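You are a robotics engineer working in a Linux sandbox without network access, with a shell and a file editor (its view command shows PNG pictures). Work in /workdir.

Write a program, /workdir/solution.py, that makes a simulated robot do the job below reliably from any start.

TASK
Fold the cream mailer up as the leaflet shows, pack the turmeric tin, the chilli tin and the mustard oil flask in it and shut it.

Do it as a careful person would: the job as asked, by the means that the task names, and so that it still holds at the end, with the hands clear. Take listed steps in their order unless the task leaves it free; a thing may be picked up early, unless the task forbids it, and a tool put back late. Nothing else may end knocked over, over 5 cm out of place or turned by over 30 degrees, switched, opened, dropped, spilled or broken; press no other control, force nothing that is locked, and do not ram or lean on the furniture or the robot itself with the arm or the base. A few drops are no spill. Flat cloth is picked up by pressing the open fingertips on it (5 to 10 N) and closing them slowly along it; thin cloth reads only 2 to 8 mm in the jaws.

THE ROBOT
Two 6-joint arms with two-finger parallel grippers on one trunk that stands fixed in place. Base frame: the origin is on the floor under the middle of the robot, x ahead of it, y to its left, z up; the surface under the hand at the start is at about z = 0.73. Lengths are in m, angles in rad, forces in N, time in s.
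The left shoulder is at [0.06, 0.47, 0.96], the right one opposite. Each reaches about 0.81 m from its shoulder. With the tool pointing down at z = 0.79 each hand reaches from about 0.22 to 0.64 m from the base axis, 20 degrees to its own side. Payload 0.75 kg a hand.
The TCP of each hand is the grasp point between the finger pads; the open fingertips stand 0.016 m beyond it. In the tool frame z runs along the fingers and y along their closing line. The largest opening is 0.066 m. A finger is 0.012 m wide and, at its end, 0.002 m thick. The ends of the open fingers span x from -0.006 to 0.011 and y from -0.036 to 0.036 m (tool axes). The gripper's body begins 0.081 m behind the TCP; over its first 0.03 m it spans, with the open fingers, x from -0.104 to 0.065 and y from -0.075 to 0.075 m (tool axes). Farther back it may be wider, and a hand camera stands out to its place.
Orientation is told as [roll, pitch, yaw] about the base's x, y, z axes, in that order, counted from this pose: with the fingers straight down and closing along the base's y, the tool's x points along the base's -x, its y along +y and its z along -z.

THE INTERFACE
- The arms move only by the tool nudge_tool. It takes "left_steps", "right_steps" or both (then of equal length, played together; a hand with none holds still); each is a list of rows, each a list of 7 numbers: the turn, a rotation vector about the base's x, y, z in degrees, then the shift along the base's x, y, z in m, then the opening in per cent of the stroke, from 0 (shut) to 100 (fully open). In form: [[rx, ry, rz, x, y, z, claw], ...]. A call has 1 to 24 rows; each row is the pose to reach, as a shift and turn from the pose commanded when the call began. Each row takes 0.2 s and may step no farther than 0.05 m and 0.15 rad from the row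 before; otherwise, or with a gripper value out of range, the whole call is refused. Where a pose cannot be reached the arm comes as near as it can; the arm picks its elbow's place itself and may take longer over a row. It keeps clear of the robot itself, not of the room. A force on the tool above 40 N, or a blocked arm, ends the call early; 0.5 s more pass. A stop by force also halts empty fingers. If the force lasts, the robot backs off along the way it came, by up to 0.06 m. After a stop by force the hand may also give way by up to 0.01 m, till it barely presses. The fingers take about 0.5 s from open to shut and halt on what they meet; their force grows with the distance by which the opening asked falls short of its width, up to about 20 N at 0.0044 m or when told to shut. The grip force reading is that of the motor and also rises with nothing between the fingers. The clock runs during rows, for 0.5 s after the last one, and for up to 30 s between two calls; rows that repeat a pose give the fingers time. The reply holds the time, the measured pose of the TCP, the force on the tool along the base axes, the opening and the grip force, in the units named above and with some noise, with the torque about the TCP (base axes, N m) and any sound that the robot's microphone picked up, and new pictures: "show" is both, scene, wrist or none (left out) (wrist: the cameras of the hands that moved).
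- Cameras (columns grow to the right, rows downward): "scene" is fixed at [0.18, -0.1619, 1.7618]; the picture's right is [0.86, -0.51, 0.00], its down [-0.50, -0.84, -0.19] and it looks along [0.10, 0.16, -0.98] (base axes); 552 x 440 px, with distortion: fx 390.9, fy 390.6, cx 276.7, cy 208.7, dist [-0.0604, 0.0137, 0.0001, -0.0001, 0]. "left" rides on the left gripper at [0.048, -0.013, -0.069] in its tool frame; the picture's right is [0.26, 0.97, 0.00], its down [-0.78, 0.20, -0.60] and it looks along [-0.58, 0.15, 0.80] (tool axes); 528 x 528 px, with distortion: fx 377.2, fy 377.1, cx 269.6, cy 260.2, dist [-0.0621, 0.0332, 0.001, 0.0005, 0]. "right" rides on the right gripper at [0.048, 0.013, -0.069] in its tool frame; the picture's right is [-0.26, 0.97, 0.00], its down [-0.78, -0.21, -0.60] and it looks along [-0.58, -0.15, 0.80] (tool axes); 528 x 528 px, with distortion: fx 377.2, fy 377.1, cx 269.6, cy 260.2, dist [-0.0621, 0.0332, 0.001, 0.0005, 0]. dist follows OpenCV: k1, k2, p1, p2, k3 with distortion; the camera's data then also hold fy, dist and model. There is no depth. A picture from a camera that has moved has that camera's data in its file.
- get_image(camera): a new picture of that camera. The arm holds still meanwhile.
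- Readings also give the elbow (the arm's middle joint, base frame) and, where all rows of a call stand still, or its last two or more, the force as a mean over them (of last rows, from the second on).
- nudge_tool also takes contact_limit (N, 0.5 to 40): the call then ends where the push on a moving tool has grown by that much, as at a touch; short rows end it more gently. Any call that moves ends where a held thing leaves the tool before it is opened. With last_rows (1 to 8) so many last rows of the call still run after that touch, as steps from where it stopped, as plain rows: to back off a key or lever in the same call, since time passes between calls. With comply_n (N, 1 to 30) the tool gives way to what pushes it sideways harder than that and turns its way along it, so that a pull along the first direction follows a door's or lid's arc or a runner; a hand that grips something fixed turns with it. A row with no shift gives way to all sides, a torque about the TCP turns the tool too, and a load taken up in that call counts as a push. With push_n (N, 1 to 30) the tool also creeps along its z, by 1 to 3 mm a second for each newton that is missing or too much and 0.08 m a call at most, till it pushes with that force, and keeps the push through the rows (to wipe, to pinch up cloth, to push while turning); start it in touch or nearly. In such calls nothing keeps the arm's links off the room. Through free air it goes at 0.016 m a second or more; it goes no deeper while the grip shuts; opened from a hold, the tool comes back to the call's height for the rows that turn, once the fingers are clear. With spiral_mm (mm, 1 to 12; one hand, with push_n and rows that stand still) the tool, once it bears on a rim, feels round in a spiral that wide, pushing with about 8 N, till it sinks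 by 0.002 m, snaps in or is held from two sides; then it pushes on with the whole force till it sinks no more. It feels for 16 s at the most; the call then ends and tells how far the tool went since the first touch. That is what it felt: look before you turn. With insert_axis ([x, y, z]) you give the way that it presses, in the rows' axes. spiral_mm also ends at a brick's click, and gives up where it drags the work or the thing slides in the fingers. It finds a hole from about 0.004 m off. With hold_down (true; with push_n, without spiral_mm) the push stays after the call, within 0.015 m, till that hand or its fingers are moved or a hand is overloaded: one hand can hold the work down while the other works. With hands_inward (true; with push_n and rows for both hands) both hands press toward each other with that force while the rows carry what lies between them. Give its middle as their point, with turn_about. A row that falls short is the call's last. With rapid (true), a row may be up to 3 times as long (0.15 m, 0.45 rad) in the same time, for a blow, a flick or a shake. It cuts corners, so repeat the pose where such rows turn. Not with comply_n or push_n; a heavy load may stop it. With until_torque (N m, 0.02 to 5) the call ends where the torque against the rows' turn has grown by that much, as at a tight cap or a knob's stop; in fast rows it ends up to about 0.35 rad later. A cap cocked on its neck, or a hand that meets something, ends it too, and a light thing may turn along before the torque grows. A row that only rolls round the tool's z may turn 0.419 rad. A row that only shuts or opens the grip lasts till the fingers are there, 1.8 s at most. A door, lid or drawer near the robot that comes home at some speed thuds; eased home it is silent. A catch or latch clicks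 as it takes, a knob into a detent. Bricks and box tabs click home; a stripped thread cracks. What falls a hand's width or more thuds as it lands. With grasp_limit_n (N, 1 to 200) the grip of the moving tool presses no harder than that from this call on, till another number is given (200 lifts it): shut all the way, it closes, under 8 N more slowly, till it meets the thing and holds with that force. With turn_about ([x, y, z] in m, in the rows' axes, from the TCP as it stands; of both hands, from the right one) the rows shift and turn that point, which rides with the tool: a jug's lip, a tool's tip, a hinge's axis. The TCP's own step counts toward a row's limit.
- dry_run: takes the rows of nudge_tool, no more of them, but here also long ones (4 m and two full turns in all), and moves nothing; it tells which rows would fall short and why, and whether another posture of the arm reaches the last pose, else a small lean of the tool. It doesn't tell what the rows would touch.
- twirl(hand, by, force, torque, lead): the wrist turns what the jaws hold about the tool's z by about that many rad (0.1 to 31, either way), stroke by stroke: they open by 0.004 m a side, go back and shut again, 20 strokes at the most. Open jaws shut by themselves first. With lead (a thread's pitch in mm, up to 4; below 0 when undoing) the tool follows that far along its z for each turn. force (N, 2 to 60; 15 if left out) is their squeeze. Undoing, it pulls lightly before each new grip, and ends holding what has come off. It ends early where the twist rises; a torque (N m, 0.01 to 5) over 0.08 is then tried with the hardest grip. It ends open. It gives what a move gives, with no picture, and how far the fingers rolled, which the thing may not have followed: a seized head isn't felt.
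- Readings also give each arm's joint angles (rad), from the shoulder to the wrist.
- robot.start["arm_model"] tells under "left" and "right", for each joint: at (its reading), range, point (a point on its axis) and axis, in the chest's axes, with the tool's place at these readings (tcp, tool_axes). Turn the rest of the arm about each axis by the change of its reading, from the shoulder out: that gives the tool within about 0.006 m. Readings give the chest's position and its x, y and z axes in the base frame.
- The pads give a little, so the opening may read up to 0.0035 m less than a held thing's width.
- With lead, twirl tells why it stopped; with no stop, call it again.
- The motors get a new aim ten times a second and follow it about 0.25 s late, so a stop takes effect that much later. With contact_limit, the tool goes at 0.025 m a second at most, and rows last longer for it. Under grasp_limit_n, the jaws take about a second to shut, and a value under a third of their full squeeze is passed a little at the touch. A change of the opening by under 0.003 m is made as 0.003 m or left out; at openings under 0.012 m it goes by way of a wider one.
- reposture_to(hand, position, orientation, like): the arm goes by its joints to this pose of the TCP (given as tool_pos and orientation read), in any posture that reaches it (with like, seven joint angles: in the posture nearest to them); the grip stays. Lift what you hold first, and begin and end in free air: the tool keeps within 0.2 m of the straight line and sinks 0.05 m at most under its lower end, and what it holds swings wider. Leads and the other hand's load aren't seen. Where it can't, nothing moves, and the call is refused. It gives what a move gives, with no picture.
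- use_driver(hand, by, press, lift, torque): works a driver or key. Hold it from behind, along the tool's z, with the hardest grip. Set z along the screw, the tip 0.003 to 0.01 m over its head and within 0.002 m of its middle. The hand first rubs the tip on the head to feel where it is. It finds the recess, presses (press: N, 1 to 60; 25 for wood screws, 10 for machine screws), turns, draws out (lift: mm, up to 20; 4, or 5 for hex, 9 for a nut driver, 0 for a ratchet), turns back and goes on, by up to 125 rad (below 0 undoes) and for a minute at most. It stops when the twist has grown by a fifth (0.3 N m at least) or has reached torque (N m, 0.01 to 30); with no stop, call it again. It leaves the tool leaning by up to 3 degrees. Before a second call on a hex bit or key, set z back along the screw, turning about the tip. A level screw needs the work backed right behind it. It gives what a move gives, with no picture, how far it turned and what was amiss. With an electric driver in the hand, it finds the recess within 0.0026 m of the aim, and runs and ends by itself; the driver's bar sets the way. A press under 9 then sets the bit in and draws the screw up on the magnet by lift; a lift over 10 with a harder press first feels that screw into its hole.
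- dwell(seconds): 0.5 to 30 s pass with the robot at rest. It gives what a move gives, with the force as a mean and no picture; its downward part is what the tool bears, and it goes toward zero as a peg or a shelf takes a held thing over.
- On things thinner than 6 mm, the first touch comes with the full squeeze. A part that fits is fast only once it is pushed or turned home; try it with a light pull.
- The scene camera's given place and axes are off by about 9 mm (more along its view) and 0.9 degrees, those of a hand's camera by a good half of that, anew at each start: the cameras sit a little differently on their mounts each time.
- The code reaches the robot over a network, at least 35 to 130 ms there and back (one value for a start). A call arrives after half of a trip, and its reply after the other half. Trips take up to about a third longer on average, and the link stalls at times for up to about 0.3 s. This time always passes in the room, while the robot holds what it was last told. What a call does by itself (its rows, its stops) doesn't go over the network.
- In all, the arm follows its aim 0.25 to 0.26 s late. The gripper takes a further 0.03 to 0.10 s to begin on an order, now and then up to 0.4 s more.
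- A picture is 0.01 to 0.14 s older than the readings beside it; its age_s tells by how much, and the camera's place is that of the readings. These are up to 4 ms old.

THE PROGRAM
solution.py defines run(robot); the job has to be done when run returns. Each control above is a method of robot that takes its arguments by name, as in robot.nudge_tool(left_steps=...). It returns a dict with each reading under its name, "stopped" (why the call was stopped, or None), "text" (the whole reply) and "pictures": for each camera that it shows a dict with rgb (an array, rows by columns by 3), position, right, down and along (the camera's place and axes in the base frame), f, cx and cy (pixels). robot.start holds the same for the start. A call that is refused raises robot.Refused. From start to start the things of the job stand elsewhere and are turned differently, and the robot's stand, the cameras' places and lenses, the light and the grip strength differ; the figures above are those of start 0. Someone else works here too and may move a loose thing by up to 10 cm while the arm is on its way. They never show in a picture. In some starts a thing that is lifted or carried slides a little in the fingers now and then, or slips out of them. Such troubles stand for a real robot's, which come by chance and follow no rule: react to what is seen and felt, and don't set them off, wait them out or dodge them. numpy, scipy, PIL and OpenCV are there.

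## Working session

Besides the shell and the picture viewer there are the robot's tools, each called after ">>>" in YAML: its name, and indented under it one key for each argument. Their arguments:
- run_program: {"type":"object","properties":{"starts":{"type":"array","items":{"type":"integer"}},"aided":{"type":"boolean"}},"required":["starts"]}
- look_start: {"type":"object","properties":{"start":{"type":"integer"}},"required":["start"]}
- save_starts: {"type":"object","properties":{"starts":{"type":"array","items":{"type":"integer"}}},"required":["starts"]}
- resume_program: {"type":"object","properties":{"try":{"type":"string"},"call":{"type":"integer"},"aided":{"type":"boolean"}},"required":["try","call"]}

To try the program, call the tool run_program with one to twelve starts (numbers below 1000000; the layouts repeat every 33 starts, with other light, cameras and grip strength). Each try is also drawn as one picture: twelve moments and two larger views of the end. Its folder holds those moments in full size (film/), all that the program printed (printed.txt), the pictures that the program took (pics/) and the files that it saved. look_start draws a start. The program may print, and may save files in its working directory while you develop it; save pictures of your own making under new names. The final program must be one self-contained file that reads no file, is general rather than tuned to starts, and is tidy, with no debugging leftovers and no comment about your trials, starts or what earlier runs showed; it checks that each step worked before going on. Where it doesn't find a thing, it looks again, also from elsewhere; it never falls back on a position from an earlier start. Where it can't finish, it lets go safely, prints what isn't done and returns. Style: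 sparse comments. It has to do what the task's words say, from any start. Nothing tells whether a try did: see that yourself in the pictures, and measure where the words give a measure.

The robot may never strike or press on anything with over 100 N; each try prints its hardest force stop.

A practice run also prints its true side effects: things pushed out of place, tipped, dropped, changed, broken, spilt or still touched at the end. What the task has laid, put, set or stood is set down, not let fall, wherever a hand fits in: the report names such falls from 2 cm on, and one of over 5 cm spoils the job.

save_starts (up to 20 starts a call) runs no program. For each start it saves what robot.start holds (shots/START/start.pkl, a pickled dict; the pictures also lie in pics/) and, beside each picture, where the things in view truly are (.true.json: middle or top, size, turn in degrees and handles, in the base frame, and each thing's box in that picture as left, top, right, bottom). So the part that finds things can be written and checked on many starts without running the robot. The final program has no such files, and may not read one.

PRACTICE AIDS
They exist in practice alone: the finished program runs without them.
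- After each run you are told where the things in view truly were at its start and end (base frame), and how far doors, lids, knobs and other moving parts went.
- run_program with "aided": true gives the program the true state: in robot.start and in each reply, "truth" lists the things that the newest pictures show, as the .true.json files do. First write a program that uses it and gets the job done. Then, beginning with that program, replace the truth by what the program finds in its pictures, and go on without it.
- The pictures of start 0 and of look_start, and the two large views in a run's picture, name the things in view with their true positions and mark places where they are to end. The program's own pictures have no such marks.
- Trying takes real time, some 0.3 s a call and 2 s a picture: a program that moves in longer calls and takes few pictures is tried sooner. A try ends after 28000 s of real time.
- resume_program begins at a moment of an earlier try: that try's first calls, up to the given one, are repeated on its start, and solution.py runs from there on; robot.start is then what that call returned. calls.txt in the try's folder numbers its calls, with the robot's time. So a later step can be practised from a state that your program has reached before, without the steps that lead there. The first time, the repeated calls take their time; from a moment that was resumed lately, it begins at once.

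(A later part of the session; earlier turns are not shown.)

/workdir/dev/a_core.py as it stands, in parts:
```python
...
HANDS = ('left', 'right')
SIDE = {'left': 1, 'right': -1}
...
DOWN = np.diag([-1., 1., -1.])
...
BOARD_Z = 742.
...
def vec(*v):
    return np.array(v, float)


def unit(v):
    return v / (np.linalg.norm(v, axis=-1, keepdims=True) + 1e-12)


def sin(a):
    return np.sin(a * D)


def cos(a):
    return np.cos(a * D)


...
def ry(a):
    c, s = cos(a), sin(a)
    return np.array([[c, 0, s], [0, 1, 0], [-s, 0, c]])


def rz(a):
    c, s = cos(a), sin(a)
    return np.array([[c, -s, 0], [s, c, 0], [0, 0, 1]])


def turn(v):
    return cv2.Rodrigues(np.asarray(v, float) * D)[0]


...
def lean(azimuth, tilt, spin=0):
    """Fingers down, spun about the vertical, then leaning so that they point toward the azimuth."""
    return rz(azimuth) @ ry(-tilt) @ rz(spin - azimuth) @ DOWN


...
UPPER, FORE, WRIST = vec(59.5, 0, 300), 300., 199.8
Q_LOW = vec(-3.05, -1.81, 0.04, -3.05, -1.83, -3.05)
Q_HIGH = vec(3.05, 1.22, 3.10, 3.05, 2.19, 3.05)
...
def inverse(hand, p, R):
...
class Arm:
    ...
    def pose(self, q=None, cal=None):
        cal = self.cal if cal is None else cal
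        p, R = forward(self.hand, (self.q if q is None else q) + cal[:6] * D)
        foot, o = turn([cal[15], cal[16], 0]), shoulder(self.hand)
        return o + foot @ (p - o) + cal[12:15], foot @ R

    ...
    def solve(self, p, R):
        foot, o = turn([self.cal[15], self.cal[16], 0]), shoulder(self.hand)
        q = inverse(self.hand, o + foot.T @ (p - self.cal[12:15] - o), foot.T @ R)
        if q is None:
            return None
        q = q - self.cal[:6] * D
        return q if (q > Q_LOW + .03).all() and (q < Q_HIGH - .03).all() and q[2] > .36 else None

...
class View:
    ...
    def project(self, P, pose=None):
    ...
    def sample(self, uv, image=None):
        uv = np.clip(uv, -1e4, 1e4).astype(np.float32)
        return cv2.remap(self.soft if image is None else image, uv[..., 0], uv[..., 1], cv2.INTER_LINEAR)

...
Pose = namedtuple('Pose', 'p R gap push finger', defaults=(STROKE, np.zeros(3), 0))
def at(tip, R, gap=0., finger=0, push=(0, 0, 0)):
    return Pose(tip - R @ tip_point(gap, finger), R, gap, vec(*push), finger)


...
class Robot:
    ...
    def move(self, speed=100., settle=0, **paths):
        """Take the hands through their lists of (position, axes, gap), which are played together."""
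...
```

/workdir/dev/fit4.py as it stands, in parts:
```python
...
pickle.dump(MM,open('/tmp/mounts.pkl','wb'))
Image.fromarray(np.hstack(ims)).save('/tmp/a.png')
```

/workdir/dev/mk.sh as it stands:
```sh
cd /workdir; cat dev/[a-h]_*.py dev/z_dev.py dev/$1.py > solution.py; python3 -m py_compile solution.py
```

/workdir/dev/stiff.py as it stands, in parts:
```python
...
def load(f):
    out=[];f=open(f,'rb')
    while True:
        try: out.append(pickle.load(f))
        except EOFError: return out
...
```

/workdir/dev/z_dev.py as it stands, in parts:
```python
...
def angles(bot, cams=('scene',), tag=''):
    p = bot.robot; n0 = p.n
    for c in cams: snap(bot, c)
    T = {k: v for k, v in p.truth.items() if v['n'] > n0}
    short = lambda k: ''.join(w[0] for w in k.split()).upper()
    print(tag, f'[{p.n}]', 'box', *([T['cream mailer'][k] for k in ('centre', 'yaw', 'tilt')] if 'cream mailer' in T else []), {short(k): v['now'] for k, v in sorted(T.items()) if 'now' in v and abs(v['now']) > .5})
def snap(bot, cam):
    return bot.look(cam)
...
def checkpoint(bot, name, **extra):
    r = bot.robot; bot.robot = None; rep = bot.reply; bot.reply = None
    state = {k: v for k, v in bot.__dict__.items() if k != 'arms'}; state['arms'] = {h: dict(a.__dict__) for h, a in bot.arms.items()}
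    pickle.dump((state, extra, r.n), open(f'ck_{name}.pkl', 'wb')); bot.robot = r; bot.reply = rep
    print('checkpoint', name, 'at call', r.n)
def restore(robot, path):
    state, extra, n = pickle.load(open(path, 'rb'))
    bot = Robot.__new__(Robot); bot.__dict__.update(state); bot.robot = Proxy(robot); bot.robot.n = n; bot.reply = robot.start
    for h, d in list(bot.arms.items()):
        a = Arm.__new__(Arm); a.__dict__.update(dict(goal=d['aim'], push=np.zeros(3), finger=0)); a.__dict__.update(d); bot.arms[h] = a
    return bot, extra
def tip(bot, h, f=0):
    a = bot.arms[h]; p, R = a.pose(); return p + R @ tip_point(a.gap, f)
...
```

View /workdir/start0/pics/000_scene.png

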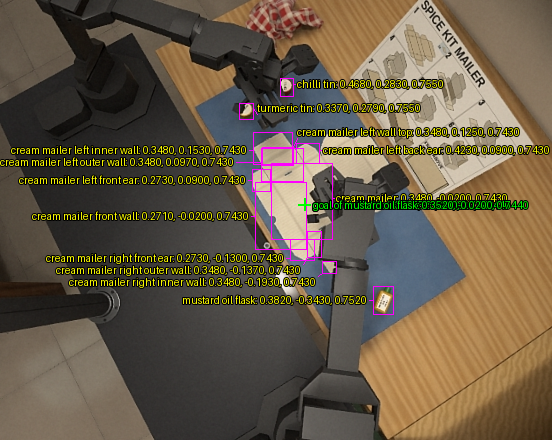

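```bash
cd /workdir; cat > dev/e7.py <<'EOF'
def run(robot):
    bot, ex = restore(robot, '/workdir/runs/006_start0/ck_cal.pkl'); place = ex['place']
    B = lambda x, y, z: rz(place[2]) @ vec(x, y, z) + [place[0], place[1], BOARD_Z]
    iB = lambda p: rz(place[2]).T @ (p - [place[0], place[1], BOARD_Z])
    def st(tag): print(tag, 'L', iB(tip(bot, 'left')).round(1), bot.arms['left'].force, 'R', iB(tip(bot, 'right', -1)).round(1), bot.arms['right'].force)
    RL = lean(-90, 25, 0); RR = lean(0, 8, -90); Y = -60
    bot.move(left=[at(B(20, 70, 80), RL), at(B(20, 70, 10), RL)], right=[at(B(-109, Y, 80), RR, 66, -1), at(B(-109, Y, 10), RR, 66, -1)], settle=2); st('above')
    bot.move(left=[at(B(20, 70, 2), RL), at(B(20, 70, 2), RL, push=(0, 0, -14))], right=at(B(-109, Y, 0), RR, 66, -1, (0, 0, -1)), speed=25, settle=1); st('down')
    bot.move(right=[at(B(-103, Y, 0), RR, 66, -1, (0, 0, -1)), at(B(-103, Y, 0), RR, 66, -1, (9, 0, -1))], speed=15, settle=1); st('push')
    for a in (5, 10, 20, 30, 45):
        bot.move(right=at(B(-51 - 52 * cos(a), Y, 52 * sin(a)), RR, 66, -1, (9 * cos(a), 0, -9 * sin(a))), speed=30, settle=1); st(f'right a {a}')
        angles(bot, ['right'])
    bot.move(right=[at(B(-51 - 70 * cos(a), Y, 70 * sin(a)), RR, 66, -1)], speed=40, settle=1)
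    angles(bot, ['right', 'scene'])
    bot.robot.dwell(seconds=10)
    angles(bot, ['right'])
    checkpoint(bot, 'b', place=place)
EOF
sh dev/mk.sh e7
```

```text
(no output)
```

>>> resume_program:
  try: "006_start0"
  call: 33
  aided: true

```text
start 0: the program ran to its end; ended at 74 s after 18 calls; force stops 0; side effects: kit box is still touched; picture: runs/011_start0/film.png
truly, at the start (base frame, m): cream mailer middle [0.348, -0.02, 0.743], turned -90.0 degrees; turmeric tin middle [0.337, 0.279, 0.755], turned 24.0 degrees; cream mailer inside top [0.352, -0.02, 0.744], turned -90.0 degrees; chilli tin middle [0.468, 0.283, 0.755], turned 62.0 degrees; mustard oil flask middle [0.382, -0.343, 0.752], turned 34.0 degrees; cream mailer left inner wall middle [0.348, 0.153, 0.743], turned to -0.0 degrees (shut 90.0, open 0.0); cream mailer left wall top middle [0.348, 0.125, 0.743], turned to -0.0 degrees (shut 90.0, open 0.0); cream mailer left outer wall middle [0.348, 0.097, 0.743], turned to 0.0 degrees (shut 90.0, open 0.0); cream mailer right outer wall middle [0.348, -0.137, 0.743], turned to 0.0 degrees (shut 90.0, open 0.0); cream mailer left front ear middle [0.273, 0.09, 0.743], turned to -0.0 degrees (shut 90.0, open 0.0); cream mailer right wall top middle [0.348, -0.165, 0.743], turned to -0.0 degrees (shut 90.0, open 0.0); cream mailer right front ear middle [0.273, -0.13, 0.743], turned to -0.0 degrees (shut 90.0, open 0.0); cream mailer right inner wall middle [0.348, -0.193, 0.743], turned to -0.0 degrees (shut 90.0, open 0.0); cream mailer right back ear middle [0.423, -0.13, 0.743], turned to 0.0 degrees (shut 90.0, open 0.0); cream mailer left back ear middle [0.423, 0.09, 0.743], turned to 0.0 degrees (shut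 90.0, open 0.0); cream mailer front wall middle [0.271, -0.02, 0.743], turned to 0.0 degrees (shut 90.0, open 0.0)
truly, at the end (base frame, m): cream mailer middle [0.353, -0.02, 0.743], turned -86.0 degrees; turmeric tin middle [0.337, 0.279, 0.755], turned 24.0 degrees; cream mailer inside top [0.357, -0.019, 0.744], turned -86.0 degrees; chilli tin middle [0.468, 0.283, 0.755], turned 62.0 degrees; mustard oil flask middle [0.382, -0.343, 0.752], turned 34.0 degrees; cream mailer left outer wall middle [0.346, 0.097, 0.743], turned to 0.1 degrees (shut 90.0, open 0.0); cream mailer left back ear middle [0.421, 0.095, 0.743], turned to 0.1 degrees (shut 90.0, open 0.0); cream mailer left wall top middle [0.344, 0.125, 0.743], turned to -0.0 degrees (shut 90.0, open 0.0); cream mailer right front ear middle [0.285, -0.135, 0.743], turned to 0.1 degrees (shut 90.0, open 0.0); cream mailer front wall middle [0.277, -0.024, 0.743], turned to 0.9 degrees (shut 90.0, open 0.0); blue styling board middle [0.413, -0.02, 0.736], turned -90.0 degrees; cream mailer back wall middle [0.43, -0.015, 0.743], turned to 0.0 degrees (shut 90.0, open 0.0); cream mailer left inner wall middle [0.342, 0.153, 0.743], turned to -0.0 degrees (shut 90.0, open 0.0); cream mailer left front ear middle [0.271, 0.086, 0.743], turned to 0.1 degrees (shut 90.0, open 0.0); cream mailer right outer wall middle [0.36, -0.136, 0.743], turned to 0.0 degrees (shut 90.0, open 0.0); cream mailer left lid wing middle [0.501, 0.091, 0.743], turned to 0.0 degrees (shut 90.0, open 0.0)
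truly, parts that move: cream mailer left inner wall turns from 90 (shut) to 0 (open) degrees: -0 at the start, -0 to -0 on the way, -0 at the end; cream mailer left wall top turns from 90 (shut) to 0 (open) degrees: -0 at the start, -0 to -0 on the way, -0 at the end; cream mailer left outer wall turns from 90 (shut) to 0 (open) degrees: 0 at the start, 0 to 0.1 on the way, 0.1 at the end; cream mailer right outer wall turns from 90 (shut) to 0 (open) degrees: 0 at the start, 0 to 0.1 on the way, 0 at the end; cream mailer left front ear turns from 90 (shut) to 0 (open) degrees: -0 at the start, -0 to 0.1 on the way, 0.1 at the end; cream mailer right wall top turns from 90 (shut) to 0 (open) degrees: -0 at the start, -0 to -0 on the way, -0 at the end; cream mailer right front ear turns from 90 (shut) to 0 (open) degrees: -0 at the start, -0 to 0.1 on the way, 0.1 at the end; cream mailer right inner wall turns from 90 (shut) to 0 (open) degrees: -0 at the start, -0 to -0 on the way, -0 at the end
above L [19.  69.6 11.8] [-0.8  0.8  1.8] R [-108.9  -59.6    9.6] [-0.2 -0.2  1.1]
down L [18.6 70.4  2.5] [ 3.3 -3.8 16.9] R [-108.8  -59.6    0.7] [0.1 0.1 8.9]
push L [19.2 71.2  2.5] [ 2.8 -2.6 16.3] R [-93.7 -61.4   2. ] [-6.2 -3.5 -1.2]
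right a 5 L [19.3 71.3  2.5] [ 2.9 -3.  16. ] R [-92.5 -61.9   4.8] [-3.8 -0.7 -3.6]
 [38] box [0.353, -0.02, 0.743] -87.0 0 {'FW': 2.8}
right a 10 L [19.2 71.3  2.6] [ 3.1 -3.1 17.6] R [-86.9 -63.2  10.7] [ 0.  -0.7 -2.2]
 [40] box [0.353, -0.02, 0.743] -86.0 0 {'FW': 1.0}
right a 20 L [19.2 71.3  2.6] [ 3.  -2.7 16.2] R [-85.3 -64.8  17.3] [ 0.2  0.7 -2.1]
 [42] box [0.353, -0.02, 0.743] -86.0 0 {'FW': 1.0}
right a 30 L [19.2 71.3  2.6] [ 3.8 -2.5 16.6] R [-83.4 -66.   23.4] [-0.4 -0.3 -2.3]
 [44] box [0.353, -0.02, 0.743] -86.0 0 {'FW': 0.9}
right a 45 L [19.1 71.3  2.6] [ 2.5 -2.7 17. ] R [-78.7 -66.7  32.3] [-1.   0.  -3.4]
 [46] box [0.353, -0.02, 0.743] -86.0 0 {'FW': 0.9}
 [49] box [0.353, -0.02, 0.743] -86.0 0 {'FW': 0.9}
 [51] box [0.353, -0.02, 0.743] -86.0 0 {'FW': 0.9}
checkpoint b at call 51
```

```bash
cd /workdir; cat > dev/e7.py <<'EOF'
def run(robot):
    bot, ex = restore(robot, '/workdir/runs/006_start0/ck_cal.pkl'); place = ex['place']
    B = lambda x, y, z: rz(place[2]) @ vec(x, y, z) + [place[0], place[1], BOARD_Z]
    iB = lambda p: rz(place[2]).T @ (p - [place[0], place[1], BOARD_Z])
    def st(tag): print(tag, 'L', iB(tip(bot, 'left')).round(1), bot.arms['left'].force, 'R', iB(tip(bot, 'right', -1)).round(1), bot.arms['right'].force)
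    RL = lean(-90, 30, 0); RR = lean(0, 8, -90); Y = 25
    bot.move(left=[at(B(130, Y, 80), RL), at(B(130, Y, 10), RL)], right=[at(B(-109, Y, 80), RR, 66, -1), at(B(-109, Y, 10), RR, 66, -1)], settle=2); st('above')
    bot.move(left=[at(B(130, Y, 2), RL), at(B(130, Y, 2), RL, push=(0, 0, -12))], right=at(B(-109, Y, 1), RR, 66, -1), speed=25, settle=1); st('down')
    bot.move(right=[at(B(-103, Y, 1), RR, 66, -1), at(B(-103, Y, 1), RR, 66, -1, (5, 0, 0))], speed=15, settle=1); st('push')
    for a in (5, 10, 20, 30, 45):
        bot.move(right=at(B(-51 - 52 * cos(a), Y, 52 * sin(a)), RR, 66, -1, (5 * cos(a), 0, -5 * sin(a))), speed=30, settle=1); st(f'right a {a}')
        angles(bot, ['right'])
    checkpoint(bot, 'a', place=place)
    bot.move(right=[at(B(-51 - 70 * cos(a), Y, 70 * sin(a)), RR, 66, -1)], speed=40, settle=1)
    angles(bot, ['right', 'scene'])
    bot.robot.dwell(seconds=10)
    angles(bot, ['right'])
    checkpoint(bot, 'b', place=place)
EOF
sh dev/mk.sh e7
```

```text
(no output)
```

>>> resume_program:
  try: "006_start0"
  call: 33
  aided: true

```text
start 0: the program ran to its end; ended at 75 s after 19 calls; force stops 0; side effects: kit box lid is still touched; picture: runs/012_start0/film.png
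truly, at the start (base frame, m): cream mailer middle [0.348, -0.02, 0.743], turned -90.0 degrees; turmeric tin middle [0.337, 0.279, 0.755], turned 24.0 degrees; cream mailer inside top [0.352, -0.02, 0.744], turned -90.0 degrees; chilli tin middle [0.468, 0.283, 0.755], turned 62.0 degrees; mustard oil flask middle [0.382, -0.343, 0.752], turned 34.0 degrees; cream mailer left inner wall middle [0.348, 0.153, 0.743], turned to -0.0 degrees (shut 90.0, open 0.0); cream mailer left wall top middle [0.348, 0.125, 0.743], turned to -0.0 degrees (shut 90.0, open 0.0); cream mailer left outer wall middle [0.348, 0.097, 0.743], turned to 0.0 degrees (shut 90.0, open 0.0); cream mailer right outer wall middle [0.348, -0.137, 0.743], turned to 0.0 degrees (shut 90.0, open 0.0); cream mailer left front ear middle [0.273, 0.09, 0.743], turned to -0.0 degrees (shut 90.0, open 0.0); cream mailer right wall top middle [0.348, -0.165, 0.743], turned to -0.0 degrees (shut 90.0, open 0.0); cream mailer right front ear middle [0.273, -0.13, 0.743], turned to -0.0 degrees (shut 90.0, open 0.0); cream mailer right inner wall middle [0.348, -0.193, 0.743], turned to -0.0 degrees (shut 90.0, open 0.0); cream mailer right back ear middle [0.423, -0.13, 0.743], turned to 0.0 degrees (shut 90.0, open 0.0); cream mailer left back ear middle [0.423, 0.09, 0.743], turned to 0.0 degrees (shut 90.0, open 0.0); cream mailer front wall middle [0.271, -0.02, 0.743], turned to 0.0 degrees (shut 90.0, open 0.0)
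truly, at the end (base frame, m): cream mailer middle [0.347, -0.019, 0.743], turned -90.0 degrees; turmeric tin middle [0.337, 0.279, 0.755], turned 24.0 degrees; cream mailer inside top [0.351, -0.019, 0.744], turned -90.0 degrees; chilli tin middle [0.468, 0.283, 0.755], turned 62.0 degrees; mustard oil flask middle [0.382, -0.343, 0.752], turned 34.0 degrees; cream mailer lid middle [0.5, -0.019, 0.743], turned to 0.1 degrees (shut 90.0, open 0.0); cream mailer back wall middle [0.424, -0.019, 0.743], turned to -0.0 degrees (shut 90.0, open 0.0); cream mailer front wall middle [0.27, -0.019, 0.743], turned to -0.0 degrees (shut 90.0, open 0.0); cream mailer left lid wing middle [0.501, 0.083, 0.743], turned to 0.2 degrees (shut 90.0, open 0.0); blue styling board middle [0.413, -0.02, 0.736], turned -90.0 degrees; cream mailer tuck flap middle [0.572, -0.019, 0.743], turned to 0.0 degrees (shut 90.0, open 0.0); cream mailer left back ear middle [0.422, 0.091, 0.743], turned to 0.2 degrees (shut 90.0, open 0.0); cream mailer left front ear middle [0.271, 0.091, 0.743], turned to -0.0 degrees (shut 90.0, open 0.0); cream mailer right lid wing middle [0.501, -0.121, 0.743], turned to 0.1 degrees (shut 90.0, open 0.0); cream mailer left outer wall middle [0.347, 0.098, 0.743], turned to 0.0 degrees (shut 90.0, open 0.0); cream mailer right front ear middle [0.272, -0.13, 0.743], turned to -0.0 degrees (shut 90.0, open 0.0)
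truly, parts that move: cream mailer left inner wall turns from 90 (shut) to 0 (open) degrees: -0 at the start, -0 to -0 on the way, -0 at the end; cream mailer left wall top turns from 90 (shut) to 0 (open) degrees: -0 at the start, -0 to -0 on the way, -0 at the end; cream mailer left outer wall turns from 90 (shut) to 0 (open) degrees: 0 at the start, 0 to 0 on the way, 0 at the end; cream mailer right outer wall turns from 90 (shut) to 0 (open) degrees: 0 at the start, 0 to 0 on the way, 0 at the end; cream mailer left front ear turns from 90 (shut) to 0 (open) degrees: -0 at the start, -0 to -0 on the way, -0 at the end; cream mailer right wall top turns from 90 (shut) to 0 (open) degrees: -0 at the start, -0 to -0 on the way, -0 at the end; cream mailer right front ear turns from 90 (shut) to 0 (open) degrees: -0 at the start, -0 to -0 on the way, -0 at the end; cream mailer right inner wall turns from 90 (shut) to 0 (open) degrees: -0 at the start, -0 to -0 on the way, -0 at the end
above L [131.1  23.5   9.2] [1.9 0.8 0.6] R [-109.6   24.8   11.4] [1.1 1.4 1.5]
down L [130.   24.4   2.2] [ 8.3 -6.  14.9] R [-109.6   24.7    1.7] [0.7 0.7 1.3]
push L [129.9  24.5   2.5] [ 8.4 -6.7 16.7] R [-90.1  25.1   6.1] [ 0.   0.7 -0.5]
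right a 5 L [129.9  24.6   2.5] [ 7.6 -5.5 15.8] R [-90.2  23.3   6.9] [-0.2  1.3 -2.7]
 [39] box [0.348, -0.02, 0.743] -90.0 0 {}
right a 10 L [129.8  24.6   2.5] [ 6.7 -5.8 16. ] R [-90.   22.9   9.8] [ 0.5  2.3 -2.6]
 [41] box [0.348, -0.02, 0.743] -90.0 0 {}
right a 20 L [129.5  24.8   2.1] [ 6.1 -6.2 15.5] R [-88.9  23.2  17.4] [ 0.1  2.3 -2.4]
 [43] box [0.348, -0.02, 0.743] -90.0 0 {}
right a 30 L [129.6  24.7   2.8] [ 6.1 -4.  17.4] R [-86.6  21.6  24.3] [-0.2 -0.1 -1.7]
 [45] box [0.347, -0.02, 0.743] -90.0 0 {}
right a 45 L [129.4  25.    2.6] [ 5.1 -4.3 16.2] R [-80.5  19.6  32.5] [ 0.1 -0.9 -2.3]
 [47] box [0.347, -0.02, 0.743] -90.0 0 {}
checkpoint a at call 47
 [50] box [0.347, -0.019, 0.743] -90.0 0 {}
 [52] box [0.347, -0.019, 0.743] -90.0 0 {}
checkpoint b at call 52
```

```bash
cd /workdir; cat > dev/e7.py <<'EOF'
def run(robot):
    bot, ex = restore(robot, '/workdir/runs/006_start0/ck_cal.pkl'); place = ex['place']
    B = lambda x, y, z: rz(place[2]) @ vec(x, y, z) + [place[0], place[1], BOARD_Z]
    iB = lambda p: rz(place[2]).T @ (p - [place[0], place[1], BOARD_Z])
    def st(tag): print(tag, 'L', iB(tip(bot, 'left')).round(1), bot.arms['left'].force, 'R', iB(tip(bot, 'right', -1)).round(1), bot.arms['right'].force)
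    RL = lean(-90, 30, 0); RR = lean(0, 4, -90); Y = 25
    bot.move(left=[at(B(130, Y, 80), RL), at(B(130, Y, 10), RL)], right=[at(B(-109, Y, 80), RR, 66, -1), at(B(-109, Y, 10), RR, 66, -1)], settle=2); st('above')
    bot.move(left=[at(B(130, Y, 2), RL), at(B(130, Y, 2), RL, push=(0, 0, -12))], right=at(B(-109, Y, 0), RR, 66, -1, (0, 0, -2)), speed=25, settle=1); st('down')
    bot.move(right=[at(B(-103, Y, 0), RR, 66, -1, (2, 0, -2))], speed=15, settle=2); st('touch')
    bot.move(right=[at(B(-103, Y, 0), RR, 66, -1, (5, 0, -2))], speed=15, settle=2); st('push')
    for a in (5, 10, 20, 30, 45):
        bot.move(right=at(B(-51 - 52 * cos(a), Y, 52 * sin(a)), RR, 66, -1, (5 * cos(a), 0, -5 * sin(a))), speed=30, settle=1); st(f'right a {a}')
        angles(bot, ['right'])
    checkpoint(bot, 'a', place=place)
    bot.move(right=[at(B(-51 - 70 * cos(a), Y, 70 * sin(a)), RR, 66, -1)], speed=40, settle=1)
    angles(bot, ['right', 'scene'])
    bot.robot.dwell(seconds=10)
    angles(bot, ['right'])
    checkpoint(bot, 'b', place=place)
EOF
sh dev/mk.sh e7
```

```text
(no output)
```

>>> resume_program:
  try: "006_start0"
  call: 33
  aided: true

```text
start 0: the program ran to its end; ended at 76 s after 20 calls; force stops 0; side effects: kit box lid is still touched; picture: runs/013_start0/film.png
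truly, at the start (base frame, m): cream mailer middle [0.348, -0.02, 0.743], turned -90.0 degrees; turmeric tin middle [0.337, 0.279, 0.755], turned 24.0 degrees; cream mailer inside top [0.352, -0.02, 0.744], turned -90.0 degrees; chilli tin middle [0.468, 0.283, 0.755], turned 62.0 degrees; mustard oil flask middle [0.382, -0.343, 0.752], turned 34.0 degrees; cream mailer left inner wall middle [0.348, 0.153, 0.743], turned to -0.0 degrees (shut 90.0, open 0.0); cream mailer left wall top middle [0.348, 0.125, 0.743], turned to -0.0 degrees (shut 90.0, open 0.0); cream mailer left outer wall middle [0.348, 0.097, 0.743], turned to 0.0 degrees (shut 90.0, open 0.0); cream mailer right outer wall middle [0.348, -0.137, 0.743], turned to 0.0 degrees (shut 90.0, open 0.0); cream mailer left front ear middle [0.273, 0.09, 0.743], turned to -0.0 degrees (shut 90.0, open 0.0); cream mailer right wall top middle [0.348, -0.165, 0.743], turned to -0.0 degrees (shut 90.0, open 0.0); cream mailer right front ear middle [0.273, -0.13, 0.743], turned to -0.0 degrees (shut 90.0, open 0.0); cream mailer right inner wall middle [0.348, -0.193, 0.743], turned to -0.0 degrees (shut 90.0, open 0.0); cream mailer right back ear middle [0.423, -0.13, 0.743], turned to 0.0 degrees (shut 90.0, open 0.0); cream mailer left back ear middle [0.423, 0.09, 0.743], turned to 0.0 degrees (shut 90.0, open 0.0); cream mailer front wall middle [0.271, -0.02, 0.743], turned to 0.0 degrees (shut 90.0, open 0.0)
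truly, at the end (base frame, m): cream mailer middle [0.348, -0.019, 0.743], turned -90.0 degrees; turmeric tin middle [0.337, 0.279, 0.755], turned 24.0 degrees; cream mailer inside top [0.352, -0.019, 0.744], turned -90.0 degrees; chilli tin middle [0.468, 0.283, 0.755], turned 62.0 degrees; mustard oil flask middle [0.382, -0.343, 0.752], turned 34.0 degrees; cream mailer lid middle [0.501, -0.019, 0.743], turned to 0.1 degrees (shut 90.0, open 0.0); cream mailer back wall middle [0.425, -0.019, 0.743], turned to -0.1 degrees (shut 90.0, open 0.0); cream mailer front wall middle [0.271, -0.019, 0.743], turned to 0.7 degrees (shut 90.0, open 0.0); cream mailer left lid wing middle [0.503, 0.082, 0.743], turned to 0.3 degrees (shut 90.0, open 0.0); blue styling board middle [0.413, -0.02, 0.736], turned -90.0 degrees; cream mailer left back ear middle [0.424, 0.091, 0.743], turned to 0.2 degrees (shut 90.0, open 0.0); cream mailer tuck flap middle [0.574, -0.019, 0.743], turned to 0.0 degrees (shut 90.0, open 0.0); cream mailer left front ear middle [0.273, 0.092, 0.743], turned to -0.0 degrees (shut 90.0, open 0.0); cream mailer right lid wing middle [0.502, -0.121, 0.743], turned to 0.1 degrees (shut 90.0, open 0.0); cream mailer left outer wall middle [0.348, 0.098, 0.743], turned to 0.0 degrees (shut 90.0, open 0.0); cream mailer right front ear middle [0.273, -0.129, 0.743], turned to -0.0 degrees (shut 90.0, open 0.0)
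truly, parts that move: cream mailer left inner wall turns from 90 (shut) to 0 (open) degrees: -0 at the start, -0 to -0 on the way, -0 at the end; cream mailer left wall top turns from 90 (shut) to 0 (open) degrees: -0 at the start, -0 to -0 on the way, -0 at the end; cream mailer left outer wall turns from 90 (shut) to 0 (open) degrees: 0 at the start, 0 to 0 on the way, 0 at the end; cream mailer right outer wall turns from 90 (shut) to 0 (open) degrees: 0 at the start, 0 to 0 on the way, 0 at the end; cream mailer left front ear turns from 90 (shut) to 0 (open) degrees: -0 at the start, -0 to -0 on the way, -0 at the end; cream mailer right wall top turns from 90 (shut) to 0 (open) degrees: -0 at the start, -0 to -0 on the way, -0 at the end; cream mailer right front ear turns from 90 (shut) to 0 (open) degrees: -0 at the start, -0 to -0 on the way, -0 at the end; cream mailer right inner wall turns from 90 (shut) to 0 (open) degrees: -0 at the start, -0 to -0 on the way, -0 at the end
above L [129.4  25.    8.9] [-3.4  5.5  1.4] R [-109.5   24.3   10.7] [ 0.1 -0.8  2.4]
down L [129.2  24.5   2.6] [ 7.4 -6.2 16.1] R [-109.3   24.2    0.3] [ 0.7 -0.1  8.6]
touch L [129.2  24.5   2.6] [ 6.4 -5.3 16.7] R [-102.5   24.4    0.5] [-3.4 -3.2  5.4]
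push L [129.2  24.5   2.5] [ 7.4 -6.4 16.2] R [-101.6   24.4    0.5] [-6.4 -1.6  1.2]
right a 5 L [129.4  24.4   2.6] [ 6.6 -5.4 15.3] R [-101.4   24.3    2.8] [-7.7 -0.6 -1.8]
 [40] box [0.348, -0.02, 0.744] -90.0 1 {}
right a 10 L [129.7  25.1   2.2] [ 6.9 -6.1 16.3] R [-101.3   24.4    5.5] [-6.4 -1.5 -3.2]
 [42] box [0.348, -0.02, 0.745] -90.0 2 {'BW': 0.8, 'L': 1.0}
right a 20 L [130.2  25.    2.9] [ 6.7 -3.4 17.9] R [-100.7   25.6   15.5] [-5.1  2.8 -1.4]
 [44] box [0.348, -0.019, 0.749] -90.0 5 {'BW': 2.9, 'L': 2.1}
right a 30 L [129.6  24.8   2.6] [ 6.  -4.6 17. ] R [-99.7  25.7  23.4] [-6.5  0.3 -1.8]
 [46] box [0.349, -0.019, 0.752] -90.0 7 {'BW': 4.5, 'FW': 0.9, 'L': 2.9}
right a 45 L [130.3  25.2   2.5] [ 6.5 -4.6 16.9] R [-98.1  25.9  31.4] [-9.  -0.1 -2.5]
 [48] box [0.349, -0.019, 0.754] -90.0 10 {'BW': 6.6, 'FW': 3.2, 'L': 3.0}
checkpoint a at call 48
 [51] box [0.349, -0.019, 0.743] -90.0 0 {'FW': 0.7}
 [53] box [0.348, -0.019, 0.743] -90.0 0 {'FW': 0.7}
checkpoint b at call 53
```

```bash
cd /workdir; cat > dev/e8.py <<'EOF'
def run(robot):
    bot, ex = restore(robot, '/workdir/runs/006_start0/ck_cal.pkl'); place = ex['place']
    bot.move(left=Pose(vec(380, 170, 930), lean(-90, 50, -90)), right=Pose(vec(380, -80, 830), DOWN), speed=140, settle=2)
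    snap(bot, 'left')
    bot.move(right=Pose(vec(380, -80, 830), lean(0, 0, -90)), speed=140, settle=2)
    snap(bot, 'left')
    bot.move(right=Pose(vec(380, -80, 830), lean(0, 0, -90), 0), speed=140, settle=4)
    snap(bot, 'left')
    bot.move(right=Pose(vec(380, -80, 830), lean(0, 0, 90), 66), speed=140, settle=4)
    snap(bot, 'left')
    bot.move(right=Pose(vec(380, -20, 900), lean(90, 85, 0), 66), speed=140, settle=4)
    snap(bot, 'left')
EOF
sh dev/mk.sh e8
```

```text
(no output)
```

>>> resume_program:
  try: "006_start0"
  call: 33

```text
start 0: the program ran to its end; ended at 70 s after 11 calls; force stops 0; side effects: none; picture: runs/014_start0/film.png
truly, at the start (base frame, m): cream mailer middle [0.348, -0.02, 0.743], turned -90.0 degrees; turmeric tin middle [0.337, 0.279, 0.755], turned 24.0 degrees; cream mailer inside top [0.352, -0.02, 0.744], turned -90.0 degrees; chilli tin middle [0.468, 0.283, 0.755], turned 62.0 degrees; mustard oil flask middle [0.382, -0.343, 0.752], turned 34.0 degrees; cream mailer left inner wall middle [0.348, 0.153, 0.743], turned to -0.0 degrees (shut 90.0, open 0.0); cream mailer left wall top middle [0.348, 0.125, 0.743], turned to -0.0 degrees (shut 90.0, open 0.0); cream mailer left outer wall middle [0.348, 0.097, 0.743], turned to 0.0 degrees (shut 90.0, open 0.0); cream mailer right outer wall middle [0.348, -0.137, 0.743], turned to 0.0 degrees (shut 90.0, open 0.0); cream mailer left front ear middle [0.273, 0.09, 0.743], turned to -0.0 degrees (shut 90.0, open 0.0); cream mailer right wall top middle [0.348, -0.165, 0.743], turned to -0.0 degrees (shut 90.0, open 0.0); cream mailer right front ear middle [0.273, -0.13, 0.743], turned to -0.0 degrees (shut 90.0, open 0.0); cream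 mailer right inner wall middle [0.348, -0.193, 0.743], turned to -0.0 degrees (shut 90.0, open 0.0); cream mailer right back ear middle [0.423, -0.13, 0.743], turned to 0.0 degrees (shut 90.0, open 0.0); cream mailer left back ear middle [0.423, 0.09, 0.743], turned to 0.0 degrees (shut 90.0, open 0.0); cream mailer front wall middle [0.271, -0.02, 0.743], turned to 0.0 degrees (shut 90.0, open 0.0)
truly, at the end (base frame, m): cream mailer middle [0.348, -0.02, 0.743], turned -90.0 degrees; turmeric tin middle [0.337, 0.279, 0.755], turned 24.0 degrees; cream mailer inside top [0.352, -0.02, 0.744], turned -90.0 degrees; chilli tin middle [0.468, 0.283, 0.755], turned 62.0 degrees; mustard oil flask middle [0.382, -0.343, 0.752], turned 34.0 degrees; cream mailer back wall middle [0.425, -0.02, 0.743], turned to -0.0 degrees (shut 90.0, open 0.0); blue styling board middle [0.413, -0.02, 0.736], turned -90.0 degrees; cream mailer front wall middle [0.271, -0.02, 0.743], turned to 0.0 degrees (shut 90.0, open 0.0); cream mailer left inner wall middle [0.348, 0.153, 0.743], turned to -0.0 degrees (shut 90.0, open 0.0); cream mailer right back ear middle [0.423, -0.13, 0.743], turned to 0.0 degrees (shut 90.0, open 0.0); cream mailer left wall top middle [0.348, 0.125, 0.743], turned to -0.0 degrees (shut 90.0, open 0.0); cream mailer left back ear middle [0.423, 0.09, 0.743], turned to 0.0 degrees (shut 90.0, open 0.0); cream mailer lid middle [0.501, -0.02, 0.743], turned to -0.0 degrees (shut 90.0, open 0.0); cream mailer right outer wall middle [0.348, -0.137, 0.743], turned to 0.0 degrees (shut 90.0, open 0.0); cream mailer left outer wall middle [0.348, 0.097, 0.743], turned to 0.0 degrees (shut 90.0, open 0.0); cream mailer right wall top middle [0.348, -0.165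, 0.743], turned to -0.0 degrees (shut 90.0, open 0.0)
truly, parts that move: cream mailer left inner wall turns from 90 (shut) to 0 (open) degrees: -0 at the start, -0 to -0 on the way, -0 at the end; cream mailer left wall top turns from 90 (shut) to 0 (open) degrees: -0 at the start, -0 to -0 on the way, -0 at the end; cream mailer left outer wall turns from 90 (shut) to 0 (open) degrees: 0 at the start, 0 to 0 on the way, 0 at the end; cream mailer right outer wall turns from 90 (shut) to 0 (open) degrees: 0 at the start, 0 to 0 on the way, 0 at the end; cream mailer left front ear turns from 90 (shut) to 0 (open) degrees: -0 at the start, -0 to -0 on the way, -0 at the end; cream mailer right wall top turns from 90 (shut) to 0 (open) degrees: -0 at the start, -0 to -0 on the way, -0 at the end; cream mailer right front ear turns from 90 (shut) to 0 (open) degrees: -0 at the start, -0 to -0 on the way, -0 at the end; cream mailer right inner wall turns from 90 (shut) to 0 (open) degrees: -0 at the start, -0 to -0 on the way, -0 at the end
```

```bash
cd /workdir; cat > dev/lib.py <<'EOF'
import sys, glob, pickle
src = ''.join(open(f).read() for f in sorted(glob.glob('/workdir/dev/[a-h]_*.py')))
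exec(src)
np.set_printoptions(precision=2, suppress=True, linewidth=170)
def load_view(f):
    d = pickle.load(open(f, 'rb'))
    v = View(dict(rgb=d['rgb'], f=d['K'][0, 0], fy=d['K'][1, 1], cx=d['K'][0, 2], cy=d['K'][1, 2], dist=d['dist']), d['pose'])
    v.d = d
    return v
EOF
cat > /tmp/g.py <<'EOF'
exec(open('/workdir/dev/lib.py').read())
fs = sorted(glob.glob('/workdir/runs/014_start0/views/*'))
out = []
for f, ax in zip([fs[0], fs[1], fs[2]], (0, 1, 1)):
    v = load_view(f); p, R, gap = v.d['hands']['right']
    a = np.arange(-130, 130, .55); z = np.arange(-240, 30, .55)
    Z, A = np.meshgrid(z, a, indexing='ij'); L = np.zeros(Z.shape + (3,)); L[..., ax] = A; L[..., 2] = Z
    im = v.sample(v.project(p + L @ R.T), v.rgb.astype(np.float32))
    im = (255 * (im / 255) ** .5).astype(np.uint8).copy()
    for g in range(-120, 121, 20):
        j = int((g + 130) / .55); im[::3, j] = (255, 255, 0); cv2.putText(im, str(g), (j - 12, 12), 0, .3, (255, 0, 0))
    for g in range(-240, 21, 20):
        i = int((g + 240) / .55); im[i, ::3] = (255, 255, 0); cv2.putText(im, str(g), (0, i), 0, .3, (255, 0, 0))
    out.append(im)
cv2.imwrite('/tmp/a.png', np.hstack(out)[..., ::-1])
EOF
python3 /tmp/g.py
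```

```text
(no output)
```

View /tmp/a.png

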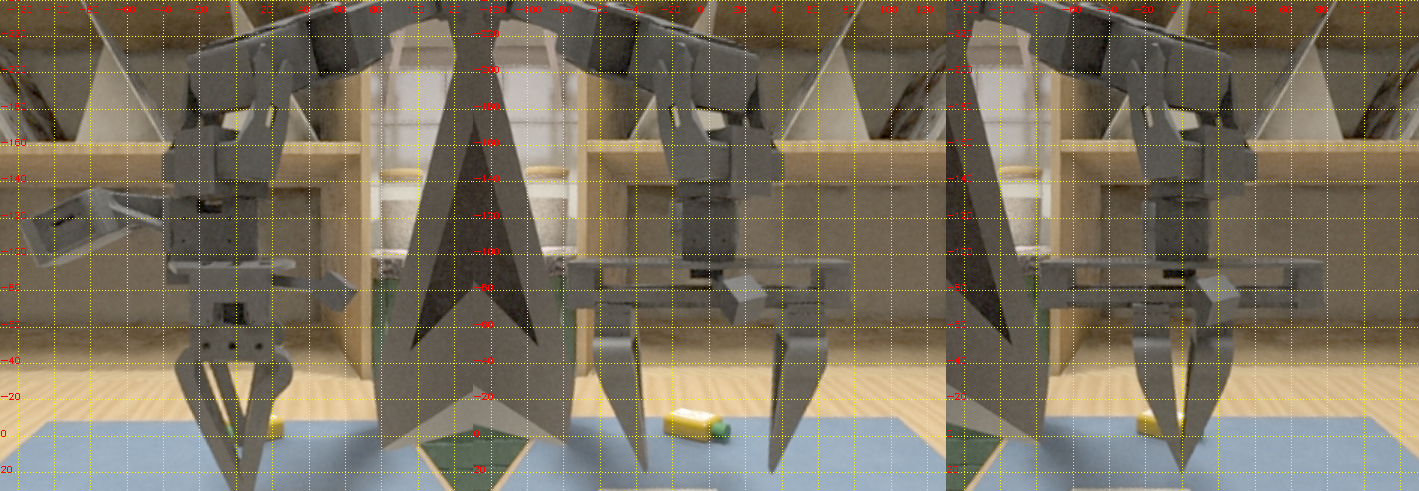

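```bash
cd /workdir; cat > dev/geo.py <<'EOF'
# offline clearance model (exec after lib.py)
from scipy.spatial import ConvexHull
import itertools
def boxpts(x, y, z): return np.array(list(itertools.product(x, y, z)), float)
def cyl(r, z0, z1, c=(0, 0)): return np.array([(c[0] + r * cos(a), c[1] + r * sin(a), z) for a in range(0, 360, 45) for z in (z0, z1)])
class Piece:
    def __init__(s, name, V, step=4.):
        s.name = name; h = ConvexHull(V); s.V = V[h.vertices]; s.eq = np.unique(h.equations.round(4), axis=0); s.tri = V[h.simplices]
        P = []
        for t in s.tri:
            for a, b in ((0, 1), (1, 2), (2, 0)):
                n = max(2, int(np.linalg.norm(t[a] - t[b]) / step)); P.append(np.linspace(t[a], t[b], n))
        s.P = np.unique(np.concatenate(P).round(2), axis=0)
    def at(s, p, R):
        o = Piece.__new__(Piece); o.name = s.name; o.V = s.V @ R.T + p; o.P = s.P @ R.T + p; o.tri = s.tri @ R.T + p
        n = s.eq[:, :3] @ R.T; o.eq = np.c_[n, s.eq[:, 3] - n @ p]; o.c = o.V.mean(0); o.r = np.linalg.norm(o.V - o.c, axis=1).max(); return o
def finger_pts(f):
    return np.r_[boxpts((-1.5, 8.5), (0, 1.8), (15.5,)), boxpts((-24, 30), (2, 23), (-42,)), boxpts((-20, 20), (4, 24), (-68,))] * [1, f, 1]
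FING = {f: Piece('f%+d' % f, finger_pts(f), 2.5) for f in (1, -1)}
RAIL = Piece('rail', np.r_[boxpts((-20, 20), (-72, 72), (-68,)), boxpts((-30, 30), (-72, 72), (-97,))])
CAM = {h: Piece('cam', boxpts((20, 66), (-SIDE[h] * 13 - 12, -SIDE[h] * 13 + 12), (-90, -66))) for h in HANDS}
D405 = Piece('d405', np.r_[boxpts((-110,), (-22, 22), (-115,)), boxpts((-102,), (-22, 22), (-92,)), boxpts((-70,), (-22, 22), (-137,)), boxpts((-30,), (-18, 18), (-130, -110))])
WR = Piece('wrist', cyl(38, -225, -95))
FORE_P = Piece('fore', cyl(30, 0, 300), 10)
def hand_pieces(h, pose, fore=True):
    p, R, gap = pose[:3]
    out = [FING[f].at(p + R[:, 1] * f * gap / 2, R) for f in (1, -1)] + [x.at(p, R) for x in (RAIL, CAM[h], D405, WR)]
    q = inverse(h, p, R)
    if fore and q is not None:
        Bm = rz(-SIDE[h] * q[0] / D) @ ry((q[1] + q[2]) / D); out.append(FORE_P.at(p - R[:, 2] * WRIST - Bm[:, 2] * 300, Bm))
    return out
def pdist(a, b):
    d = np.linalg.norm(a.c - b.c) - a.r - b.r
    if d > 40: return d
    return min((a.P @ b.eq[:, :3].T + b.eq[:, 3]).max(1).min(), (b.P @ a.eq[:, :3].T + a.eq[:, 3]).max(1).min())
def clear(A, B, limit=None):
    r = sorted((round(float(pdist(a, b)), 1), a.name, b.name) for a in A for b in B)
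    return r[0] if limit is None else [x for x in r if x[0] < limit]
# mailer: name -> (parent, hinge point, hinge axis, polygon), all in the flat box frame; z=0.75+0.25 is the mid-plane
def _parts():
    P = {'base': (None, None, None, [(-50.75, -90.75), (50.75, -90.75), (50.75, 90.75), (-50.75, 90.75)]),
         'FW': ('base', (-51, 0), (0, 1, 0), [(-51.3, -88), (-103, -88), (-103, 88), (-51.3, 88)]),
         'BW': ('base', (51, 0), (0, -1, 0), [(51.3, -88), (103, -88), (103, 88), (51.3, 88)]),
         'L': ('BW', (103, 0), (0, -1, 0), [(103.3, -82.5), (203, -82.5), (203, 82.5), (103.3, 82.5)]),
         'TF': ('L', (203, 0), (0, -1, 0), [(203.3, -78.7), (232, -78.7), (246.5, -70), (249.4, -60), (249.4, 60), (246.5, 70), (232, 78.7), (203.3, 78.7)])}
    for n, s in (('L', 1), ('R', -1)):
        m = lambda pts: [(x, y * s) for x, y in pts]
        ear = [(101.6, 88.3), (100.2, 110.4), (85.7, 135.5), (57.1, 135.5), (53.6, 132), (53.1, 88.3)]
        P[n + 'FE'] = ('FW', (0, 88 * s), (s, 0, 0), m([(-x, y) for x, y in ear]))
        P[n + 'BE'] = ('BW', (0, 88 * s), (s, 0, 0), m(ear))
        P[n + 'OW'] = ('base', (0, 91 * s), (s, 0, 0), m([(-52, 91.3), (52, 91.3), (52, 143), (-52, 143)]))
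        P[n + 'WT'] = (n + 'OW', (0, 143 * s), (s, 0, 0), m([(-50, 143.3), (50, 143.3), (50, 148), (-50, 148)]))
        P[n + 'IW'] = (n + 'WT', (0, 148 * s), (s, 0, 0), m([(-49, 148.3), (49, 148.3), (46, 198.4), (-46, 198.4)]))
        P[n + 'LW'] = ('L', (0, 82.5 * s), (s, 0, 0), m([(105.2, 82.8), (107.6, 93.9), (116.3, 105.2), (129, 115.9), (147.4, 126.8), (183.3, 126.8), (198.5, 82.8)]))
    return P
PARTS = _parts()
PANELS = {k: Piece(k, np.array([(x, y, z) for x, y in v[3] for z in (.25, 1.75)]), 3) for k, v in PARTS.items()}
def part_pose(k, ang):
    parent, o, ax, _ = PARTS[k]
    if parent is None: return np.zeros(3), np.eye(3)
    p, R = part_pose(parent, ang); o = vec(*o, 1); T = turn(vec(*ax) * ang.get(k, 0))
    return p + R @ (o - T @ o), R @ T
def box_pieces(place, ang):
    out = []; Rb = rz(place[2]); pb = vec(place[0], place[1], BOARD_Z)
    for k in PARTS:
        p, R = part_pose(k, ang); out.append(PANELS[k].at(pb + Rb @ p, Rb @ R))
    return out
BOARD = Piece('board', boxpts((0, 900), (-600, 600), (700, BOARD_Z)), 300).at(np.zeros(3), np.eye(3))
PLATE = Piece('plate', boxpts((-100, 180), (-560, 560), (810, 830)), 8).at(np.zeros(3), np.eye(3))
def draw(pieces, centre, az=-150, el=30, size=420, scale=1.1):
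    Rv = (rz(az) @ ry(-el)); fwd = -Rv[:, 0]; right = Rv[:, 1]; up = Rv[:, 2]
    zb = np.full((size, size), 1e9); im = np.full((size, size, 3), 235, np.uint8)
    for pc in pieces:
        col = vec(235, 215, 160) if pc.name in PARTS else vec(110, 110, 130) if pc.name != 'item' else vec(220, 80, 60)
        for t in pc.tri:
            X = t - centre; uv = np.c_[size / 2 + X @ right * scale, size / 2 - X @ up * scale]; d = X @ fwd
            n = unit(np.cross(t[1] - t[0], t[2] - t[0])); A = np.c_[uv, np.ones(3)]
            if abs(np.linalg.det(A)) < 1e-3: continue
            m = np.zeros((size, size), np.uint8); cv2.fillConvexPoly(m, np.round(uv * 16).astype(np.int32), 1, shift=4)
            i, j = np.nonzero(m); k = np.linalg.solve(A, d); z = np.clip(k[0] * j + k[1] * i + k[2], d.min(), d.max()); ok = z < zb[i, j]
            zb[i[ok], j[ok]] = z[ok]; im[i[ok], j[ok]] = col * (.45 + .55 * abs(n @ unit(vec(.3, .5, .8))))
    return im
def show(ims, cols=3):
    while len(ims) % cols: ims.append(np.zeros_like(ims[0]))
    cv2.imwrite('/tmp/a.png', np.vstack([np.hstack(ims[i:i + cols]) for i in range(0, len(ims), cols)])[..., ::-1])
def reach(h, pose):
    q = inverse(h, *pose[:2]); return q is not None and bool((q > Q_LOW + .03).all() and (q < Q_HIGH - .03).all() and q[2] > .36)
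EOF
cat > /tmp/g.py <<'EOF'
exec(open('/workdir/dev/lib.py').read()); exec(open('/workdir/dev/geo.py').read())
place = vec(348, -20, 0); B = lambda x, y, z: vec(x + 348, y - 20, z + 742)
L = at(B(35, 25, 1.5), lean(-90, 35, 0)); ims = []
for a, RR, Y in ((0, lean(0, 4, -90), 0), (45, lean(0, 4, -90), 0), (90, lean(0, 4, -90), -50), (120, lean(0, 4, -90), -50)):
    Rp = at(B(-51 - 52 * cos(a), Y, 52 * sin(a)), RR, 66, -1)
    A, C, X = hand_pieces('left', L), hand_pieces('right', Rp), box_pieces(place, dict(FW=a))
    print(a, reach('left', L), reach('right', Rp), clear(A, C), clear(A, X, 5), clear(C, X, 5), clear(C, [PLATE]))
    ims.append(draw(A + C + X, B(0, 0, 70)))
show(ims, 4)
EOF
python3 /tmp/g.py
```

```text
0 True True (15.0, 'rail', 'rail') [(-0.6, 'f+1', 'base'), (-0.2, 'f-1', 'base')] [(0.0, 'f-1', 'FW'), (2.9, 'f+1', 'base')] (18.6, 'rail', 'plate')
45 True True (6.9, 'rail', 'rail') [(-0.6, 'f+1', 'base'), (-0.2, 'f-1', 'base')] [(-0.5, 'f-1', 'FW')] (35.2, 'rail', 'plate')
90 True True (12.5, 'rail', 'cam') [(-0.6, 'f+1', 'base'), (-0.2, 'f-1', 'base')] [(-0.7, 'f-1', 'FW')] (70.6, 'rail', 'plate')
120 True True (9.7, 'rail', 'cam') [(-0.6, 'f+1', 'base'), (-0.2, 'f-1', 'base')] [(-0.7, 'f-1', 'FW')] (96.2, 'rail', 'plate')
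```

View /tmp/a.png

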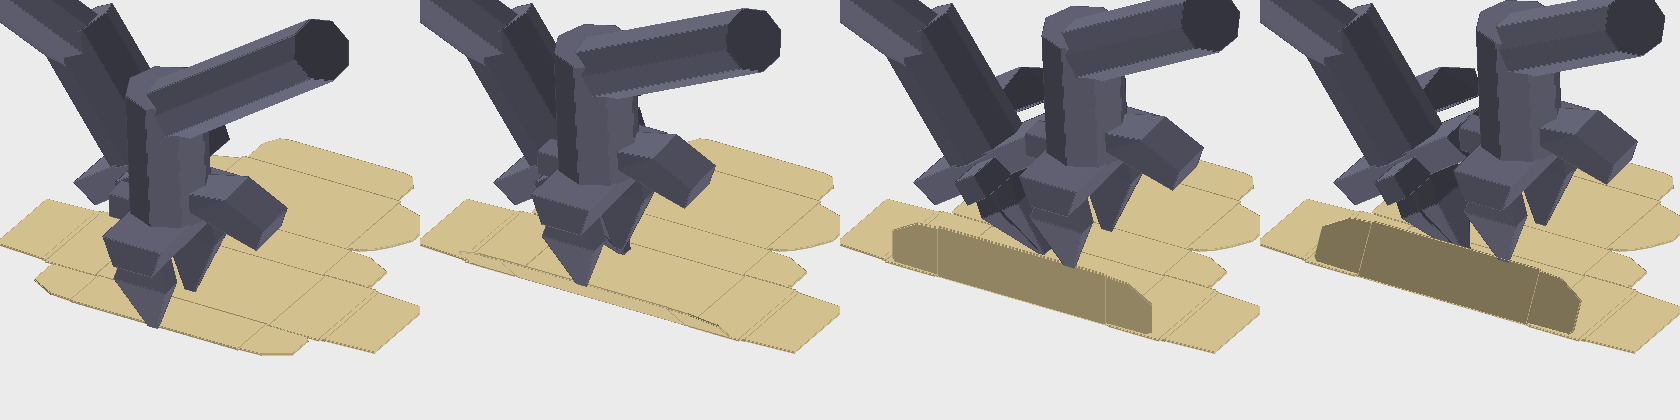

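```bash
cd /workdir; cat > dev/e7.py <<'EOF'
def run(robot):
    bot, ex = restore(robot, '/workdir/runs/006_start0/ck_cal.pkl'); place = ex['place']
    B = lambda x, y, z: rz(place[2]) @ vec(x, y, z) + [place[0], place[1], BOARD_Z]
    iB = lambda p: rz(place[2]).T @ (p - [place[0], place[1], BOARD_Z])
    def st(tag): print(tag, 'R', iB(tip(bot, 'right', -1)).round(1), bot.arms['right'].force)
    RL = lean(-90, 38, 0); RR = lean(0, 4, -90); Y = -18
    arc = lambda a, r, f=0, y=Y: at(B(-51 - r * cos(a), y, r * sin(a)), RR, 66, -1, (f * cos(a), 0, -f * sin(a)))
    bot.move(left=[at(B(25, 15, 80), RL), at(B(25, 15, 10), RL)], right=[at(B(-109, Y, 80), RR, 66, -1), at(B(-109, Y, 10), RR, 66, -1)], settle=2); st('above')
    bot.move(left=[at(B(25, 15, 2), RL), at(B(25, 15, 2), RL, push=(0, 0, -12))], right=at(B(-109, Y, 0), RR, 66, -1, (0, 0, -2)), speed=25, settle=1); st('down')
    bot.move(right=[at(B(-103, Y, 0), RR, 66, -1, (2, 0, -2)), at(B(-103, Y, 0), RR, 66, -1, (4, 0, -2))], speed=15, settle=2); st('push')
    for a in (10, 20, 30, 45, 60):
        bot.move(right=arc(a, 52, 4), speed=30, settle=1); st(f'right a {a}')
        angles(bot, ['left'])
    checkpoint(bot, 'a', place=place)
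    bot.move(right=[arc(58, 70), arc(20, 70)], speed=40, settle=1)
    angles(bot, ['right'], 'released')
    bot.robot.dwell(seconds=10)
    angles(bot, ['right'], 'later')
    checkpoint(bot, 'b', place=place)
EOF
sh dev/mk.sh e7
```

```text
(no output)
```

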